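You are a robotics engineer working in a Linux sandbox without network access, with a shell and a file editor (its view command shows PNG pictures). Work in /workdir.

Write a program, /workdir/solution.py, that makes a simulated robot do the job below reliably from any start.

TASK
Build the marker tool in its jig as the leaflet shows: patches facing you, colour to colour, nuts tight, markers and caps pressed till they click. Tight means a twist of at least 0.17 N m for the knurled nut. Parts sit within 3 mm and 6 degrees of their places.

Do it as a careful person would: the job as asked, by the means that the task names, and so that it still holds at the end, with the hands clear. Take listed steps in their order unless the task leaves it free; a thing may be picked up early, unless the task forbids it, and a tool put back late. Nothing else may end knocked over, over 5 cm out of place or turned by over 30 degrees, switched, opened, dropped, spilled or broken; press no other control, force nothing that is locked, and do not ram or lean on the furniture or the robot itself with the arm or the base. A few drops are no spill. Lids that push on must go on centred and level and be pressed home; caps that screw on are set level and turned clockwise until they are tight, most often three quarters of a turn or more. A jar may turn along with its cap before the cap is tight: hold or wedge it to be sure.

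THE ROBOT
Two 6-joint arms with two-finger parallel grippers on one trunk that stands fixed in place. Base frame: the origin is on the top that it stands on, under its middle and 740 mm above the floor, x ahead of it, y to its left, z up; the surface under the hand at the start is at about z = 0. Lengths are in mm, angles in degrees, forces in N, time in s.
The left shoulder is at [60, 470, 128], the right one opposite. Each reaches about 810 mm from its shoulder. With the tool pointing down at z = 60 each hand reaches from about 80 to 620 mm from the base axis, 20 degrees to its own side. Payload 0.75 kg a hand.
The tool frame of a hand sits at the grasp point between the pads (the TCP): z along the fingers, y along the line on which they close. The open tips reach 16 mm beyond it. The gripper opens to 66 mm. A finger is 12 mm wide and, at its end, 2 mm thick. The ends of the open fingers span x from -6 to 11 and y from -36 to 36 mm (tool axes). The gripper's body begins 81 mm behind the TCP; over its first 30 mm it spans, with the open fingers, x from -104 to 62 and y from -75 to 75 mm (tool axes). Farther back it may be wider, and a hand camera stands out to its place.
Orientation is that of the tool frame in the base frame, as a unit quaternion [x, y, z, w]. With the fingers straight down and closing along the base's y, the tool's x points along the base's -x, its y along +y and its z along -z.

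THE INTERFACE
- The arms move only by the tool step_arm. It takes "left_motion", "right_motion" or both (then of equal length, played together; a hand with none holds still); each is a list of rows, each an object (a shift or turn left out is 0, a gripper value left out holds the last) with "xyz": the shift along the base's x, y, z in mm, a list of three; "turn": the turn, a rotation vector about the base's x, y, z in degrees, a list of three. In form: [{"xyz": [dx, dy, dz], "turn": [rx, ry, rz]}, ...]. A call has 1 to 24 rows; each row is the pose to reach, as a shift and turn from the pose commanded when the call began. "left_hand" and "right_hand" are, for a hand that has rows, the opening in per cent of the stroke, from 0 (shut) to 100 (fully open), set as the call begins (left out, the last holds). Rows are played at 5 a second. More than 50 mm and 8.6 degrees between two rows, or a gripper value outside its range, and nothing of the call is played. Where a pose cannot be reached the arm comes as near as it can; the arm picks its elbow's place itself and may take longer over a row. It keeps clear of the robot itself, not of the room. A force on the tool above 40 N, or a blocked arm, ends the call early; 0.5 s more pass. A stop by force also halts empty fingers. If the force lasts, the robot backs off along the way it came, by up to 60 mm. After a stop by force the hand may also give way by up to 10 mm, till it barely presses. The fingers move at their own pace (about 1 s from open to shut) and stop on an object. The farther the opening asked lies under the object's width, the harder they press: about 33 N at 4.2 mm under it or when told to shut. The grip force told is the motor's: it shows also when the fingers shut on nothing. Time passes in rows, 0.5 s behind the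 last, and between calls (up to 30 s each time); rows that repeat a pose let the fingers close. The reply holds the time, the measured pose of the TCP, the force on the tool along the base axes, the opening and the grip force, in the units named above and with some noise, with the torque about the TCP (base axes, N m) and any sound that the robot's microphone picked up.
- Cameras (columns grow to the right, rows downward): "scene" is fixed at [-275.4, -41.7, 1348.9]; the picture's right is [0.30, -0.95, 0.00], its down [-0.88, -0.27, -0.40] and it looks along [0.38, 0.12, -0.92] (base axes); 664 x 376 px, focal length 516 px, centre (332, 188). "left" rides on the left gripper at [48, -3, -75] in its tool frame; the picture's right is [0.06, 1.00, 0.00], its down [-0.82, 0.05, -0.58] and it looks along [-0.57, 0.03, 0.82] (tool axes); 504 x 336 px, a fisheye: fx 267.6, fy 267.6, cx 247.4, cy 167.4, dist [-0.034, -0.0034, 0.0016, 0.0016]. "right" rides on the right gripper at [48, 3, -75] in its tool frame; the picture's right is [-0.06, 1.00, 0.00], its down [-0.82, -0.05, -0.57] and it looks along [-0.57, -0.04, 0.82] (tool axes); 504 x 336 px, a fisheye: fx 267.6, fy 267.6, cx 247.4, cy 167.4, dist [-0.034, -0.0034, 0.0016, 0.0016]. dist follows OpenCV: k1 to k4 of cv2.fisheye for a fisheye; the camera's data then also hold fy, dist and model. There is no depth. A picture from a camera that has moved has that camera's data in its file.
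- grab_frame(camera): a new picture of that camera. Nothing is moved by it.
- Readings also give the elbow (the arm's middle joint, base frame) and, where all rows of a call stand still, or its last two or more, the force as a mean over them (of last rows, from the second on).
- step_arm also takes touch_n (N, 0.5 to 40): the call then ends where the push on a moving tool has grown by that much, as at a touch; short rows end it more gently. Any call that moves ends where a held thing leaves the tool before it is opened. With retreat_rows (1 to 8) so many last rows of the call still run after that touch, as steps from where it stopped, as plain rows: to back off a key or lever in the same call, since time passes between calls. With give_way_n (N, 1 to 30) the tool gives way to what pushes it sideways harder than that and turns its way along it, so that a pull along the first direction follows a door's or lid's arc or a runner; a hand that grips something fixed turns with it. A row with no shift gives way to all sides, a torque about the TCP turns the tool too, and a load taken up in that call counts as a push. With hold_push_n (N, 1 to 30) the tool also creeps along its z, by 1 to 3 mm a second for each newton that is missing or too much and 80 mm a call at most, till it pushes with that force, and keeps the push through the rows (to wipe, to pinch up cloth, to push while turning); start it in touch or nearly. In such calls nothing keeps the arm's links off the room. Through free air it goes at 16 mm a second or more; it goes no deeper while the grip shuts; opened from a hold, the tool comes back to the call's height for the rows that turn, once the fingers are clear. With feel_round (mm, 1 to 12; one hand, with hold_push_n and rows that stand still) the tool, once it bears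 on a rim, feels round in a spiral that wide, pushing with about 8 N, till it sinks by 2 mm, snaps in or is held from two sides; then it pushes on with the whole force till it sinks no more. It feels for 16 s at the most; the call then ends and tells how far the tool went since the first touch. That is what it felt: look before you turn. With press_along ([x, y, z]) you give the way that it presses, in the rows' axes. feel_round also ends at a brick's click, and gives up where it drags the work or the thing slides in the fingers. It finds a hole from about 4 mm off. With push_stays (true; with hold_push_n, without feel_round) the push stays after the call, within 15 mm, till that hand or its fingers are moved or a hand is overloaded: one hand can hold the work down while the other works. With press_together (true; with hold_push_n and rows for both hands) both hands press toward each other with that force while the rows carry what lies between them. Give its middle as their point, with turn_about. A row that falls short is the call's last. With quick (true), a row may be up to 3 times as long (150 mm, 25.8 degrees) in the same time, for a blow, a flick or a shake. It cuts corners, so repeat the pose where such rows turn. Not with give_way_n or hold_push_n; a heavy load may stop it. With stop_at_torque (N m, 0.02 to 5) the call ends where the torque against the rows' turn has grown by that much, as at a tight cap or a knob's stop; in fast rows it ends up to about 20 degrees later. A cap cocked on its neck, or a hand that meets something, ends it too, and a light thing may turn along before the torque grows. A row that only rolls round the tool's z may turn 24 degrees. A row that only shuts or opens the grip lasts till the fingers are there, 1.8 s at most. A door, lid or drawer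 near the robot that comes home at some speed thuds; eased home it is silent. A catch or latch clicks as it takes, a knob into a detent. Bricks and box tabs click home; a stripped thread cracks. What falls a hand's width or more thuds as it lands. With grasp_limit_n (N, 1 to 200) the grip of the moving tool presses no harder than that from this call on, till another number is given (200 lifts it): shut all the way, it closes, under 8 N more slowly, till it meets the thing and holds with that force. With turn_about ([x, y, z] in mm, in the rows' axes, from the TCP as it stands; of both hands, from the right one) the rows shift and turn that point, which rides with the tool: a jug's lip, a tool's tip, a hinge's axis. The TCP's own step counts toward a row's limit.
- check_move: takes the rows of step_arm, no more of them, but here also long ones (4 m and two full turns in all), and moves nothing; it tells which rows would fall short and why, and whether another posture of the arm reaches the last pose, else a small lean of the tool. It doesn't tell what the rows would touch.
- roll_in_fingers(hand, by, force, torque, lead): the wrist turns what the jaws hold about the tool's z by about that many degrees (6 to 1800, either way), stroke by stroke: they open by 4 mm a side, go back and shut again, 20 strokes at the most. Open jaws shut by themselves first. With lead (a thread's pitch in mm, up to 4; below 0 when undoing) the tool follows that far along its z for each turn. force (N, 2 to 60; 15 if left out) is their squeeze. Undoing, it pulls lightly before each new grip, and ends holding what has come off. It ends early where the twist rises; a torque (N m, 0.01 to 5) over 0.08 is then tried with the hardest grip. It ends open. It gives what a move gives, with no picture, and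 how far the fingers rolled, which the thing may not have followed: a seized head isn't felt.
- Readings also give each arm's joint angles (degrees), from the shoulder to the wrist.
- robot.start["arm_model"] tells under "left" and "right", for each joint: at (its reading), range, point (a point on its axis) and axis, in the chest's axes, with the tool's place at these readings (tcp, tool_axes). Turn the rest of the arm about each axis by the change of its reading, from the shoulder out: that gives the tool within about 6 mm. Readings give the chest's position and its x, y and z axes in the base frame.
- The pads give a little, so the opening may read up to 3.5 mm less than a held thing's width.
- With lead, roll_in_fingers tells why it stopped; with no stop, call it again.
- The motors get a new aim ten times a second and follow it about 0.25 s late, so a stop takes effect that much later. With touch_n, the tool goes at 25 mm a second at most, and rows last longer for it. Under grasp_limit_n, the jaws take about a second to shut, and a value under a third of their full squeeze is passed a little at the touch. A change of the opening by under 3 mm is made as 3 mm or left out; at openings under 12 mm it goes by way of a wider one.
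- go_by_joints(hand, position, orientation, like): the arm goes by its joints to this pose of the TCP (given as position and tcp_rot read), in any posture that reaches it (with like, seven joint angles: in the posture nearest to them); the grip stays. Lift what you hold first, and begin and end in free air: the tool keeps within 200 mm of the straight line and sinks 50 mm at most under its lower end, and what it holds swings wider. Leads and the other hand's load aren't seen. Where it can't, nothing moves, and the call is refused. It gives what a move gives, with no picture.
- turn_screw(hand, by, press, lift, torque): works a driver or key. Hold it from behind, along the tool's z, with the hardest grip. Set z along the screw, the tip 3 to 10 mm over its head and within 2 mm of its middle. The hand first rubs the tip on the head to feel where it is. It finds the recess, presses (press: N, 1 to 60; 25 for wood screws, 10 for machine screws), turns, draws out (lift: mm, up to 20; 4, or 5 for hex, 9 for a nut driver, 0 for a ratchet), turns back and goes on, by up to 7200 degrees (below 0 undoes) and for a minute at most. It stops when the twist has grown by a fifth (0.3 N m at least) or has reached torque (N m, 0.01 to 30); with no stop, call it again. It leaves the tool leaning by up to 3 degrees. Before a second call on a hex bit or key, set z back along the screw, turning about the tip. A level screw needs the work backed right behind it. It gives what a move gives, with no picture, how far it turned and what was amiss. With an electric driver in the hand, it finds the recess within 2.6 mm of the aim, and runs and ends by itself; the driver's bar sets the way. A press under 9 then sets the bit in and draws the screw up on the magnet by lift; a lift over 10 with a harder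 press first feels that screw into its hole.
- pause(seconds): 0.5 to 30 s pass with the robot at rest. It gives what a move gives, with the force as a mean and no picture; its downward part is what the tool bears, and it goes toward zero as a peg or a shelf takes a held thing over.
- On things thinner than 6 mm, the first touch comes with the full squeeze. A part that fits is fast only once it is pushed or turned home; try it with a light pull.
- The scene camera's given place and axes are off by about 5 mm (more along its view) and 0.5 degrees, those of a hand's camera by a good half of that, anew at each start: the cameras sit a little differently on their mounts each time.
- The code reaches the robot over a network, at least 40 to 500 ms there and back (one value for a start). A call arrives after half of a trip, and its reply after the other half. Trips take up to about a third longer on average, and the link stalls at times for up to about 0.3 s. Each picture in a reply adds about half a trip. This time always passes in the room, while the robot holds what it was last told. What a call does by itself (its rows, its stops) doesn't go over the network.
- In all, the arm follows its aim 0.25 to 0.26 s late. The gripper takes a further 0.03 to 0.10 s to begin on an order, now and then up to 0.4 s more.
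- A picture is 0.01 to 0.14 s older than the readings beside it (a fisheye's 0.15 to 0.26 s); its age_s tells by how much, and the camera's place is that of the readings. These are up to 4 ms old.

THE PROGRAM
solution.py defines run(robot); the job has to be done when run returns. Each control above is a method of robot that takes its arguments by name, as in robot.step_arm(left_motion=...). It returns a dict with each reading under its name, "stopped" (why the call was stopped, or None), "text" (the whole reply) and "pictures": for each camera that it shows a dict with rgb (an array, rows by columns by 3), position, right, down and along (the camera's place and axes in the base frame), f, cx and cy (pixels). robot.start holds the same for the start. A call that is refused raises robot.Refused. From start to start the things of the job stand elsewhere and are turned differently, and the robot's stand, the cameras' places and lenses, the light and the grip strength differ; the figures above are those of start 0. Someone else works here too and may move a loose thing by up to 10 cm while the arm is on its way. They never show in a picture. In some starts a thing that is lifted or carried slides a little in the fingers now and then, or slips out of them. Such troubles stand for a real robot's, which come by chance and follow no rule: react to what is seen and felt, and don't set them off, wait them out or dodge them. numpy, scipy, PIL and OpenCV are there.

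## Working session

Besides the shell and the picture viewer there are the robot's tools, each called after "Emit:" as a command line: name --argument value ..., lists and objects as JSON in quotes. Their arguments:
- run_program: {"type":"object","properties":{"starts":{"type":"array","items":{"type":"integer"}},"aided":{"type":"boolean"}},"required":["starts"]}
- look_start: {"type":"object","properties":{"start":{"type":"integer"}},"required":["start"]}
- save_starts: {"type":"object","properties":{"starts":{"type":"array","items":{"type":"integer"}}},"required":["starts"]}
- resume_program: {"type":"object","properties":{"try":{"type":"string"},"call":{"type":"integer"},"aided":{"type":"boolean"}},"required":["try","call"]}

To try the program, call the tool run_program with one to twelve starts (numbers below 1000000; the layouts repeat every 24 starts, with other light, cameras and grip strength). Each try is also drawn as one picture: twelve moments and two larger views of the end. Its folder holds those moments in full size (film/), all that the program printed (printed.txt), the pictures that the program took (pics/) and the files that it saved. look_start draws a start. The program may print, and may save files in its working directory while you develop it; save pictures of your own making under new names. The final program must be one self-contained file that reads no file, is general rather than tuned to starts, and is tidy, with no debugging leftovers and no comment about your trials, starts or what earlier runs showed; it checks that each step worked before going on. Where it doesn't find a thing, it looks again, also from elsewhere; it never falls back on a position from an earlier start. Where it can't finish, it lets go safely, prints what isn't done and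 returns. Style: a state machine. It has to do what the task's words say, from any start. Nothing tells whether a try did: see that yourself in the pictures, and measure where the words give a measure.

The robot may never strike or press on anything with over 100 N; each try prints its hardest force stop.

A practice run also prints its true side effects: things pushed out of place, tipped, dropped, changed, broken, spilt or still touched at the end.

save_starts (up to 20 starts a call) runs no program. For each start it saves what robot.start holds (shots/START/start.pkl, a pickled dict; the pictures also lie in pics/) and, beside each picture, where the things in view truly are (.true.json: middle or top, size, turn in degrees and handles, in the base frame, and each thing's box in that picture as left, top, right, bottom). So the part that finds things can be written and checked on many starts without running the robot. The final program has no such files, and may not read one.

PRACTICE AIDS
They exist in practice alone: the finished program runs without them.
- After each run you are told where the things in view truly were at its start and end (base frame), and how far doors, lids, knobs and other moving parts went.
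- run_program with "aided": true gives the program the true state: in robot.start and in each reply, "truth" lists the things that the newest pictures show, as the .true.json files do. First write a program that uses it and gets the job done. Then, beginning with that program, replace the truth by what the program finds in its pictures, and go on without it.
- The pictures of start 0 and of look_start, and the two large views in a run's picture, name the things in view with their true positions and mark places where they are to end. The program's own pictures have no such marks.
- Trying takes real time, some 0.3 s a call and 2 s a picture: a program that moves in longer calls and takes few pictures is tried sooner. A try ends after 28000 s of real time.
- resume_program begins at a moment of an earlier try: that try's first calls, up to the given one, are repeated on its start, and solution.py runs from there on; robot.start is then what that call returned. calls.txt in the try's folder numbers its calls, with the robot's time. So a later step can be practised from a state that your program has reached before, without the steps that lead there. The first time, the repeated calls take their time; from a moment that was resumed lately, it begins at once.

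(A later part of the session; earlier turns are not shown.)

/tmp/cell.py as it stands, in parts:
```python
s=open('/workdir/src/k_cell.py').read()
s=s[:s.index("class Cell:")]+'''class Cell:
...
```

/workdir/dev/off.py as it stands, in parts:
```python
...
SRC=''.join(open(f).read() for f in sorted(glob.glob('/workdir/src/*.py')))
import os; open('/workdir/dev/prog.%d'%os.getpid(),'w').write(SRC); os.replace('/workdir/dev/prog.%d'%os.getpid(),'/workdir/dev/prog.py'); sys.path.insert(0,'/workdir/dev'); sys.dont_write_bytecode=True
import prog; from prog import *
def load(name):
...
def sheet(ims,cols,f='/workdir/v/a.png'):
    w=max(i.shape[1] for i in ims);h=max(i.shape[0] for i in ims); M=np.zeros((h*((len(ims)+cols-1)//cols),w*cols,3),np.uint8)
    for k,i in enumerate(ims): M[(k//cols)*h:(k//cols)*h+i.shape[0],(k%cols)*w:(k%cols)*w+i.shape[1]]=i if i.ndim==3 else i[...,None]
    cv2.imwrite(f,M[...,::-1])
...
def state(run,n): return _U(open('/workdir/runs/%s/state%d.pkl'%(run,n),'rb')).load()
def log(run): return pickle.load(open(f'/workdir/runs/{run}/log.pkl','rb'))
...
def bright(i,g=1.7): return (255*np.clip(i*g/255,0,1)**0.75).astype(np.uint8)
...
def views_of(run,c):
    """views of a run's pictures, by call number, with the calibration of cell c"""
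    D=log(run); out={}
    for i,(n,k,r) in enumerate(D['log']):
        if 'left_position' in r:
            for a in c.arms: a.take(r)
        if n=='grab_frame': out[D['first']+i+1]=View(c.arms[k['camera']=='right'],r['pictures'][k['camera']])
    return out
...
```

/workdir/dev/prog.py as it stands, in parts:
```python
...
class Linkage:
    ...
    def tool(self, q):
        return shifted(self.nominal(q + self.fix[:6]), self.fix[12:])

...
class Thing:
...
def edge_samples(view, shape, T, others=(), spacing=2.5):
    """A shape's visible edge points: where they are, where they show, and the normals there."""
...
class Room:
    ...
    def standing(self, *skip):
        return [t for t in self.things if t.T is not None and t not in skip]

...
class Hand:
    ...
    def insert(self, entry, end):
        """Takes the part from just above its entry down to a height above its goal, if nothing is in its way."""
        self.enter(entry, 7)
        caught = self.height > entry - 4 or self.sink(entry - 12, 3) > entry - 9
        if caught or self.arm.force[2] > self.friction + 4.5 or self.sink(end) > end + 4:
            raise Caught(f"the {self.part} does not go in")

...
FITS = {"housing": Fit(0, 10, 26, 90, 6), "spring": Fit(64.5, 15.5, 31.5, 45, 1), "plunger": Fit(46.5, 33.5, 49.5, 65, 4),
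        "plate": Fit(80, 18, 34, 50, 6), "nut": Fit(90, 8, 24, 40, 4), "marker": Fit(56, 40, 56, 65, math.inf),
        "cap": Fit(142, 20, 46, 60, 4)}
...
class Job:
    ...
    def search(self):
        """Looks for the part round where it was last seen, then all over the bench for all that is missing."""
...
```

```bash
cd /workdir; awk '/^\[312/,/^\[800/' runs/062_start212/printed.txt | grep -vE "inspect|pick|cost" | cut -c1-120 | head -150; for r in 215 196 192; do echo $r; grep -E "^trouble" runs/062_start$r/printed.txt | sort | uniq -c; done
```

```text
[312 t=523] spring
  grip 19.4 [-0.19 -0.12 -0.26 -0.19  0.34  0.02]
  hold [-1.24 -0.01  0.01  0.    0.    0.  ] 0.78 19.4
  hold [-0.9   0.06  0.01  0.    0.    0.  ] 1.11 19.4
  anchor [ 1.89 -0.45 -1.11] 0.58
  anchor goal [ 0.27 -0.79  1.95] 4.6
  hold [-0.88  0.07  0.01  0.    0.    0.  ] 1.08 19.4
  anchor [ 2.04 -0.27 -2.06] 0.68
  anchor goal [ 0.69 -0.96  0.88] 4.6
  aligned [0.11 0.19 0.77] [0.71 0.1  0.17]
  enter 8.5 [-0.65  0.28  9.47  1.56  0.74  0.03] [-3.4  6.5 -1.7]
  sink 3.5 [ 1.16 -0.82  6.72 -0.12 -0.07 -0.05] [  5.2 -10.9   1.6]
trouble: the spring does not go in
  hold [-1.13  0.17  0.01  0.    0.    0.  ] 0.79 19.4
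  sink -0.3 [ 0.81  0.    0.1  -0.   -0.   -0.15] [ 0.5 -2.7  5.5]
[352 t=577] spring
  grip 19.4 [-0.9   0.19  0.11  0.07  0.09  0.26]
  hold [-0.76 -0.01  0.    0.    0.    0.  ] 0.69 19.4
  hold [0.  0.2 0.  0.  0.  0. ] 0.93 19.2
  anchor [ 1.31  0.17 -0.96] 0.35
  anchor goal [0.32 2.63 2.15] 4.81
  hold [-0.06  0.17  0.    0.    0.    0.  ] 0.95 19.2
  anchor [-1.7  -0.41 -0.17] 0.29
  anchor goal [0.18 5.81 2.77] 4.84
  aligned [ 0.05 -0.25 -0.37] [ 0.87  0.13 -0.07]
  enter 8.5 [-0.83  0.53 12.93  1.49  0.37 -0.07] [-2.   7.2  6.7]
trouble: the spring does not go in
  hold [-0.54  0.11  0.    0.    0.    0.  ] 0.7 19.2
  sink -0.3 [-0.29 -1.32 -0.12  0.11 -0.03  0.1 ] [ 2.6 -2.6  4.4]
[391 t=629] spring
  grip 19.2 [-0.45 -0.12  0.33  0.02 -0.26 -0.27]
  hold [-0.    0.09  0.    0.    0.    0.  ] 0.78 19.2
  hold [0.41 0.15 0.   0.   0.   0.  ] 0.9 19.2
  anchor [ 0.15  0.27 -0.76] 0.32
  anchor goal [0.45 5.15 2.23] 4.81
  hold [0.53 0.2  0.   0.   0.   0.  ] 0.84 19.2
  anchor [ 0.46 -0.09 -0.94] 0.32
  anchor goal [0.43 4.54 2.14] 4.81
  aligned [ 0.15 -0.25 -0.17] [-0.15  0.22  0.15]
  enter 8.5 [ 0.55 -0.75 13.77 -0.17  0.26  0.17] [-2.3  1.7 10.6]
trouble: the spring does not go in
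  hold [-0.1   0.09 -0.    0.    0.    0.  ] 0.8 19.2
  sink -0.3 [-0.83 -0.21 -0.48  0.23  0.28  0.1 ] [ 6.3 -6.7 10.9]
[424 t=675] spring
  grip 19.2 [-0.66 -0.98 -0.39  0.13 -0.06  0.11]
  hold [-0.06  0.23  0.    0.    0.    0.  ] 0.72 19.2
  hold [0.04 0.19 0.   0.   0.   0.  ] 0.98 19.2
  anchor [-0.04  0.25 -0.75] 0.31
  anchor goal [0.66 3.44 2.25] 5.12
  hold [-0.3   0.23  0.    0.    0.    0.  ] 0.96 19.2
  anchor [ 0.38 -0.1   0.17] 0.29
  anchor goal [0.47 2.49 3.1 ] 5.12
  aligned [ 0.04 -0.28  0.19] [ 0.14  0.25 -0.08]
  enter 8.5 [ 0.17 -0.04 13.02  0.36  0.39 -0.06] [-3.6  5.2  7.7]
trouble: the spring does not go in
  hold [-0.14  0.18  0.    0.    0.    0.  ] 0.75 19.2
  sink -0.3 [ 0.32 -0.43  0.98 -0.08 -0.21  0.15] [-1.   0.8  2.7]
[458 t=721] spring
  grip 19.2 [ 0.04 -0.37  0.26 -0.18 -0.16 -0.  ]
  hold [-0.41  0.09 -0.    0.    0.    0.  ] 0.78 19.2
  hold [ 0.2   0.18 -0.    0.    0.    0.  ] 0.94 19.2
  anchor [ 1.14  0.21 -0.83] 0.31
  anchor goal [1.25 3.72 2.07] 4.96
  hold [ 0.05  0.05 -0.    0.    0.    0.  ] 0.94 19.2
  anchor [ 0.19  0.03 -0.34] 0.29
  anchor goal [1.13 3.95 2.61] 4.96
  aligned [-0.14  0.06 -0.84] [ 0.18  0.26 -0.45]
  enter 8.5 [ 0.64 -0.44 13.19  0.31  0.31 -0.44] [-3.6  6.4  6.8]
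trouble: the spring does not go in
  hold [-0.33  0.06 -0.    0.    0.    0.  ] 0.77 19.2
  sink -0.3 [ 0.23  0.95 -0.18  0.08  0.21  0.1 ] [ 3.1 -1.8  8.9]
[495 t=772] spring
  grip 19.2 [-0.03 -0.37 -0.98  0.03  0.02 -0.24]
  hold [0.13 0.09 0.   0.   0.   0.  ] 0.72 19.2
  hold [ 0.64  0.21 -0.    0.    0.    0.  ] 0.93 19.2
  anchor [ 0.21 -0.24  0.12] 0.24
  anchor goal [-0.49  3.58  3.09] 4.83
  hold [0.07 0.08 0.   0.   0.   0.  ] 0.89 19.2
  anchor [ 0.73 -0.07 -0.18] 0.28
  anchor goal [-0.29  2.9   2.88] 4.83
  aligned [ 0.33 -0.3  -0.2 ] [ 0.37  0.31 -0.21]
  enter 8.5 [ 0.87 -1.63 13.02  0.43  0.28 -0.19] [-2.6  4.7  8.9]
trouble: the spring does not go in
  hold [0.08 0.16 0.   0.   0.   0.  ] 0.83 19.2
  sink -0.3 [ 1.01 -0.05 -0.01 -0.04 -0.11  0.11] [ 2.3 -2.9  4.6]
[528 t=817] spring
  grip 19.2 [-0.15 -0.2  -0.52  0.22  0.42  0.13]
  hold [-0.46  0.18  0.    0.    0.    0.  ] 0.77 19.2
  hold [-0.17  0.15  0.    0.    0.    0.  ] 0.98 19.2
  anchor [ 0.94  0.31 -0.85] 0.32
  anchor goal [0.77 5.34 2.46] 4.8
  hold [-0.36  0.15  0.    0.    0.    0.  ] 0.98 19.2
  anchor [ 0.12  0.09 -0.3 ] 0.28
  anchor goal [0.4  5.65 2.61] 4.8
  aligned [ 0.24 -0.14  0.32] [ 0.38  0.25 -0.09]
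  enter 8.5 [-0.06  0.3  13.44  0.76  0.39  0.01] [-1.   4.2  8.5]
trouble: the spring does not go in
  hold [-0.42  0.25  0.    0.    0.    0.  ] 0.76 19.2
  sink -0.3 [-0.74  0.09  0.09 -0.04 -0.11  0.01] [ 2.1 -2.4  9.5]
[567 t=868] spring
  grip 19.2 [ 0.26  0.32  0.01  0.18 -0.19  0.11]
  hold [-0.46  0.09 -0.    0.    0.    0.  ] 0.73 19.2
  hold [-0.02  0.13  0.    0.    0.    0.  ] 0.95 19.2
  anchor [ 0.2   0.41 -0.86] 0.32
  anchor goal [0.9  2.22 2.02] 4.99
  hold [-0.14  0.16  0.    0.    0.    0.  ] 1.0 19.2
  anchor [ 0.84 -0.01  0.42] 0.3
  anchor goal [0.51 0.96 3.23] 4.99
  aligned [-0.22  0.17 -0.41] [-0.21 -0.11 -0.07]
  enter 8.5 [-0.12 -1.11 12.83 -0.23 -0.06 -0.21] [-2.2  4.7  6.7]
trouble: the spring does not go in
  hold [-0.59  0.01 -0.    0.    0.    0.  ] 0.74 19.2
  sink -0.3 [-1.37  1.01  0.02  0.04  0.11 -0.1 ] [ 1.2 -3.1  8.3]
[600 t=914] spring
  grip 19.2 [-0.71 -0.77 -0.67  0.03  0.02 -0.23]
  hold [-0.51  0.15  0.    0.    0.    0.  ] 0.73 19.2
  hold [-0.13  0.17  0.    0.    0.    0.  ] 0.93 19.2
  anchor [-0.17 -0.17  0.08] 0.25
  anchor goal [-0.56  4.95  2.91] 5.02
  hold [-0.16  0.14  0.    0.    0.    0.  ] 0.91 19.2
  anchor [ 0.61 -0.09  0.19] 0.28
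  anchor goal [-0.3   4.02  3.22] 5.02
  aligned [-0.22  0.3   0.56] [ 0.45  0.24 -0.23]
  enter 8.5 [ 0.1   0.84 12.68  0.83  0.38 -0.21] [-1.8  4.4  7.3]
trouble: the spring does not go in
  hold [-0.41  0.18  0.    0.    0.    0.  ] 0.74 19.2
  sink -0.3 [-0.6   1.32  0.43  0.11  0.32 -0.01] [ 1.2 -3.   4.5]
[630 t=957] spring
  grip 19.2 [-0.76 -0.21  0.1   0.29  0.02  0.13]
  hold [0.11 0.24 0.   0.   0.   0.  ] 0.75 19.2
  hold [0.23 0.24 0.   0.   0.   0.  ] 0.93 19.2
  anchor [-0.8   0.47 -0.96] 0.32
  anchor goal [1.62 4.52 1.92] 5.1
  hold [0.18 0.19 0.   0.   0.   0.  ] 0.95 19.2
  anchor [-0.71 -0.22  0.09] 0.27
  anchor goal [0.9  4.11 3.02] 5.1
  aligned [ 0.17  0.37 -0.12] [ 0.54  0.42 -0.11]
  enter 8.5 [-0.07  0.75 13.02  0.84  0.64  0.07] [-2.7  6.6  8.4]
trouble: the spring does not go in
  hold [0.17 0.24 0.   0.   0.   0.  ] 0.83 19.2
  sink -0.3 [-0.7   1.04 -0.08  0.08  0.21 -0.  ] [ 2.2 -2.4 11.8]
[666 t=1006] spring
  grip 19.2 [ 1.31 -0.18  0.16  0.17  0.85 -0.19]
  hold [-0.17 -0.04  0.    0.    0.    0.  ] 0.7 19.2
  hold [ 0.42  0.15 -0.01  0.    0.    0.  ] 0.89 19.2
  anchor [-0.55 -0.21 -0.09] 0.28
  anchor goal [0.12 4.72 2.82] 4.92
  hold [-0.  0.  0.  0.  0.  0.] 0.87 19.2
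  anchor [ 1.38 -0.23 -1.68] 0.63
  anchor goal [ 0.35 -1.54  1.35] 4.92
215
      3 trouble: the orange cap does not go in
      1 trouble: the teal cap does not go in
196
     12 trouble: the plate does not go in
      5 trouble: the spring does not go in
192
      1 trouble: the left arm was stopped: stopped in row 6 (left hand): the held thing left the tool; the commanded pose is now the measured one
      4 trouble: the nut does not get tight
      1 trouble: the nut is not in its place
      4 trouble: the nut is not seated
      1 trouble: the plate does not go in
      3 trouble: the teal plunger does not go in
```

```bash
cd /workdir; awk '/^plate left/{f=1} /^nut /{f=0} f' runs/062_start196/printed.txt | grep -vE "inspect|pick|aligned" | cut -c1-100 | head -90; echo; awk '/^teal plunger left/{f=1} /^purple plunger/{f=0} f' runs/062_start192/printed.txt | grep -vE "inspect|pick|aligned" | cut -c1-100 | head -50
```

```text
plate left  cost 4.4 lean 0 54 54
  grip 32.8 [-0.08  0.16  0.78  0.15  0.05  0.03]
  hold [-0.39  0.73  0.22  0.12 -0.11  0.12] 0.76 32.8
  hold [-0.46  0.72  0.22  0.31 -0.07  0.12] 0.76 32.8
  anchor [0. 0. 0.] 0.0
  anchor goal [ 0.1   0.   -0.01] 3.94
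  hold [-0.39  0.67  0.08  0.38  0.02  0.12] 0.75 32.8
  anchor [-0.18 -1.52  0.1 ] 0.48
  anchor goal [-1.28 -1.04  0.47] 3.96
  enter 11 [ 0.41 -0.66 17.4   0.4   0.9  -0.06] [-4.2  7.6 10.6]
trouble: the plate does not go in
  hold [-0.4   0.73  0.15  0.3  -0.42  0.11] 0.75 32.8
  anchor [ 0.  0. -0.] 0.0
  anchor goal [ 0.01 -0.   -0.  ] 3.77
  hold [-0.4   0.66  0.05  0.42 -0.27  0.11] 0.75 32.8
  anchor [-0.21 -1.54  0.08] 0.34
  anchor goal [-1.17 -0.98  0.46] 3.77
  enter 11 [ 0.57 -0.51 17.36  0.19  0.69 -0.05] [-3.7  7.9  9.7]
trouble: the plate does not go in
  hold [-0.45  0.69  0.11  0.54 -0.51  0.1 ] 0.73 32.8
  anchor [ 0.  0. -0.] 0.0
  anchor goal [-0.14  0.98 -0.  ] 4.11
  hold [-0.44  0.65 -0.01  0.49 -0.43  0.1 ] 0.78 32.8
  anchor [ 0.21 -1.55  0.14] 0.27
  anchor goal [-1.24 -0.79  0.7 ] 4.11
  enter 11 [ 0.71  0.4  14.19  0.36  1.07  0.45] [-1.4 -0.5  5.9]
trouble: the plate does not go in
  hold [-0.18  0.71  0.17  0.32  2.18 -0.02] 0.75 32.8
  anchor [ 0.  0. -0.] 0.0
  anchor goal [ 0.34 -0.98 -0.01] 4.14
  hold [-0.12  0.68  0.06  0.32  2.2  -0.02] 0.75 32.8
  anchor [-0.59 -2.56  0.11] 0.23
  anchor goal [-1.54 -0.92  0.28] 4.14
  enter 11 [ 0.54 -0.31 17.66  0.72  1.01  0.07] [-4.1  9.6  9.4]
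trouble: the plate does not go in
  hold [-0.19  0.69  0.09  0.49  1.4  -0.02] 0.74 32.8
  anchor [ 0.  0. -0.] 0.0
  anchor goal [0.51 0.52 0.01] 4.01
  hold [-0.26  0.67  0.01  0.4   1.51 -0.02] 0.76 32.8
  anchor [-0.35 -1.86  0.11] 0.33
  anchor goal [-1.15  0.39  0.16] 4.11
  enter 11 [-0.28 -0.18 17.47  0.58  0.49  0.24] [-4.1  8.1 10.1]
trouble: the plate does not go in
  hold [-0.29  0.71  0.06  0.41  0.85 -0.01] 0.76 32.8
  anchor [0. 0. 0.] 0.0
  anchor goal [-0.61 -0.52 -0.  ] 3.8
  hold [-0.29  0.67 -0.03  0.36  0.93 -0.  ] 0.76 32.8
  anchor [-0.34 -1.72  0.1 ] 0.44
  anchor goal [-2.24 -0.51  0.13] 3.97
  enter 11 [ 0.67 -0.69 17.55  0.67  0.91  0.06] [-5.5 10.5  9.4]
trouble: the plate does not go in
  hold [-0.32  0.7   0.01  0.25  0.34  0.  ] 0.76 32.8
  sink -0.3 [ 0.57 -0.59 -0.3  -0.13  0.02  0.  ] [-2.2 -0.9  5.6]
[535 t=791] plate
plate left  cost 4.4 lean 0 54 54
  grip 33.1 [ 0.17 -0.28 -0.15  0.25 -0.37  0.13]
  hold [-0.6   0.77  0.54 -0.37  0.06 -0.33] 0.75 33.1
  hold [-0.69  0.74  0.53 -0.07  0.1  -0.29] 0.75 33.1
  anchor [0. 0. 0.] 0.0
  anchor goal [-0.18  1.87 -0.01] 4.26
  hold [-0.61  0.71  0.39 -0.18  0.16 -0.31] 0.74 33.1
  anchor [ 0.5  -0.41  0.1 ] 0.11
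  anchor goal [-0.1   1.31  0.38] 4.26
  enter 11 [ 0.29  0.33 17.43  0.47  0.75 -0.22] [-5.3  8.6 10.1]
trouble: the plate does not go in
  hold [-0.66  0.71  0.45  0.13 -0.23 -0.28] 0.73 33.1
  anchor [0. 0. 0.] 0.0
  anchor goal [ 0.21 -1.87  0.01] 4.12
  hold [-0.63  0.7   0.31 -0.13 -0.16 -0.3 ] 0.75 33.1
  anchor [-0.51 -2.85  0.18] 0.25
  anchor goal [-2.14 -2.01  0.38] 4.12
  enter 11 [ 0.13 -0.75 17.5   0.23  0.72  0.1 ] [-4.3  6.9 10. ]
trouble: the plate does not go in
  hold [-0.6   0.7   0.36  0.15 -0.32 -0.26] 0.73 33.1
  anchor [ 0.  0. -0.] 0.0
  anchor goal [-0.62  0.54 -0.01] 3.83
  hold [-0.6   0.68  0.31  0.11 -0.26 -0.25] 0.76 33.1
  anchor [-0.75  1.3   0.  ] 0.0
  anchor goal [-0.33 -0.34  0.44] 3.85
  enter 11 [ 0.24 -0.13 13.39  0.92  0.44  0.21] [-1.5  1.1  4.1]
  sink 6 [ 1.26 -0.72 12.34 -0.99 -0.54 -0.13] [ 3.4 -6.4  7.9]
trouble: the plate does not go in
  hold [-0.2   0.72  0.4   0.12  3.9  -0.03] 0.74 33.1
  anchor [ 0.  0. -0.] 0.0
  anchor goal [ 1.01 -0.56 -0.01] 3.87
  hold [-0.11 -0.01 -0.02 -0.19  0.2  -0.02] 0.77 33.1
  anchor [-0.19 -1.51  0.09] 0.33
  anchor goal [-0.3  -1.38  0.5 ] 3.87
  enter 11 [-0.33 -0.17 17.52  0.27  0.65 -0.08] [-4.1  7.9  9.4]
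trouble: the plate does not go in

teal plunger left  cost 5.8 lean 12 38 38
  grip 16.8 [ 0.57  0.11  0.38 -0.33 -0.21 -0.21]
  hold [-0.49  0.27  0.13  0.71  0.03  0.16] 0.65 16.8
  hold [-0.4   0.23  0.15  0.7   0.19  0.15] 0.64 16.8
  anchor [-0.71 -0.3   0.04] 0.73
  anchor goal [ 0.56 -1.67 -0.46] 4.53
  hold [-0.42  0.28  0.21  0.66  0.14  0.14] 0.62 16.8
  anchor [-0.91 -0.6  -0.18] 0.45
  anchor goal [ 0.7   1.74 -0.49] 4.53
  enter 26.5 [-0.78  0.01 32.78  0.87  0.29  0.04] [-1.1  3.4 11.6]
trouble: the teal plunger does not go in
  hold [-0.33  0.34  0.16  0.6   0.24  0.13] 0.62 16.8
  anchor [-0.14 -0.21 -0.11] 0.45
  anchor goal [ 0.66  2.39 -0.59] 3.66
  hold [-0.37  0.38  0.25  0.54  0.22  0.12] 0.61 16.8
  anchor [-0.56 -0.43  0.13] 0.75
  anchor goal [-0.06 -1.84 -0.02] 4.17
  enter 26.5 [ 0.69  0.19 30.77 -0.27 -0.64 -0.55] [0.5 1.5 3.3]
trouble: the teal plunger does not go in
  hold [-1.11  0.73 -0.06  0.1  -0.76  0.03] 0.64 16.6
  anchor [-0.17  0.06  0.13] 0.46
  anchor goal [ 0.27  3.72 -0.25] 4.27
  hold [-1.15  0.63 -0.07  0.22 -0.8   0.06] 0.62 16.6
  anchor [-0.07  0.48  0.83] 0.75
  anchor goal [ 0.08 -0.27  1.08] 4.27
  enter 26.5 [-0.06 -0.39 30.34  0.1   0.02 -0.04] [0.5 4.4 5.6]
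trouble: the teal plunger does not go in
  hold [-1.56  0.63  0.95  0.15 -0.81  0.03] 0.66 16.6
  anchor [-0.16  0.33  1.04] 0.74
  anchor goal [ 0.15 -2.21  0.84] 3.98
  hold [-1.21  0.69 -0.29  0.16 -0.97  0.05] 0.66 16.6
  anchor [-0.77 -0.07 -0.19] 0.44
  anchor goal [ 0.65  0.98 -0.48] 4.17
  enter 26.5 [-0.18 -1.05 27.6   0.75 -0.05 -0.02] [0.  1.7 1.4]
  sink 21.5 [-0.16 -1.4  23.8  -0.24 -0.03 -0.18] [  3.9 -13.    2.5]
  sink 0 [-0.07 -1.9   0.93 -0.54 -0.09  0.  ] [ 2.  -4.5  5. ]
  check [-0.6  -0.   -1.    0.02 -0.16  0.  ] 0.68
[260 t=489] teal plunger
```

```bash
cd /workdir; cat > dev/aligns.py <<'E'
import sys; sys.path.insert(0,'/workdir/dev')
from off import *
import re,os,copy
prog.Job2=prog.Job
def tries(run):
    D=log(run); G=D['log']; txt=open(f'/workdir/runs/{run}/printed.txt').read().split('\n'); V=None; out=[]
    marks=[(i,int(m.group(1))) for i,l in enumerate(txt) for m in [re.match(r'\[(\d+) t',l)] if m]
    for (i,n),(j,n2) in zip(marks,marks[1:]+[(len(txt),len(G))]):
        L=txt[i:j]; head=[l for l in L if ' cost ' in l and not l.startswith(' ')]
        if not head or 'aside' in head[0] or not any(l.startswith('  anchor') for l in L): continue
        name=head[0].split(' left')[0]; job=state(run,n); c=job.cell
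        if V is None: V=views_of(run,c)
        held=[k for k in sorted(V) if n<k<=n2 and G[k-1][2]['_arms'][0]['load']!='None' and V[k].arm.side=='left']
        job.step=[s for s in job.steps if str(s.part)==name and not s.done][0]; P=job.part
        hi=0; cur=[]
        for a,l in enumerate(L):
            if l.startswith('  hold'): hi+=1
            if l.startswith('  anchor goal') and hi<=len(held):
                cur.append((held[hi-1],np.array(re.search(r'\[(.*?)\]',l).group(1).split(),float),float(L[a-1].split()[-1])))
            if l.startswith('  enter') and len(cur)>=2:
                ks=[x[0] for x in cur[-2:]]; nxt=next((m for m in L[a+1:] if m.startswith(('trouble','  check','  glints','  nut'))),'')
                sinks=[]
                for m in L[a:]:
                    if m.startswith(('trouble','  check','  glints','  nut')): break
                    if m.startswith(('  enter','  sink')): sinks.append(np.array(re.search(r'\[(.*?)\]',m).group(1).split(),float)[:3])
                out.append(dict(run=run,name=name,kind=P.kind,calls=ks,views=[V[k] for k in ks],holds=[G[k][2]['_arms'][0]['hold'] for k in ks],part=P,anchor=job.anchor,goal=job.goal,jig=c.jig,
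                    things=[t for t in job.room.standing(P)],aim=cur[-1][1],shares=[x[2] for x in cur[-2:]],ok=not nxt.startswith('trouble'),sinks=sinks)); cur=[]
    for t in out:
        for v in t['views']: v.cache.clear(); v.arm.cell=None
    return out
def scene(t,k):
    P=Thing(t['part'].kind,t['part'].shape,t['views'][k].tool@t['holds'][k],t['part'].colour); return t['things']+[P]
if __name__=='__main__':
    for run in sys.argv[1:]:
        T=tries(run); pickle.dump(T,open(f'/workdir/runs/{run}/aligns.pkl','wb')); print(run,len(T),sum(t['ok'] for t in T))
def all_tries(): return [t for f in sorted(glob.glob('/workdir/runs/*/aligns.pkl')) for t in pickle.load(open(f,'rb'))]
E
python3 dev/aligns.py $(ls runs | grep -E "^0(58|59|60|61|62)"); python3 - <<'E'
import sys; sys.path.insert(0,'/workdir/dev')
from aligns import *
A=all_tries()
import collections
for k in FITS: print(k,collections.Counter(t['ok'] for t in A if t['kind']==k))
ims=[]
def full(t,k):
    v=t['views'][k]; I=bright(v.rgb).copy(); S=scene(t,k)
    for th,col in ((t['jig'],(255,255,0)),(t['anchor'],(255,0,0))):
        for u in edge_samples(v,th.shape,th.T,[x for x in S if x is not th],spacing=4)[1]: cv2.circle(I,(int(round(u[0])),int(round(u[1]))),1,col,-1)
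    return I
for run,kind,idx in (('062_start196','plate',0),('062_start212','spring',8),('062_start192','plunger',0)):
    t=[t for t in A if t['run']==run and t['kind']==kind][idx]; ims+=[full(t,0),full(t,1)]
sheet([ims[i] for i in (0,2,4,1,3,5)],3)
E
```

```text
058_start140 26 8
058_start143 17 9
059_start164 12 10
059_start167 10 10
060_start148 25 13
060_start188 0 0
061_start206 28 16
061_start208 25 16
062_start192 14 10
062_start196 33 16
062_start212 43 9
062_start215 20 16
housing Counter({True: 11})
spring Counter({True: 33, False: 32})
plunger Counter({True: 33, False: 28})
plate Counter({False: 14, True: 11})
nut Counter({False: 20, True: 18})
marker Counter({True: 15})
cap Counter({False: 26, True: 12})
```

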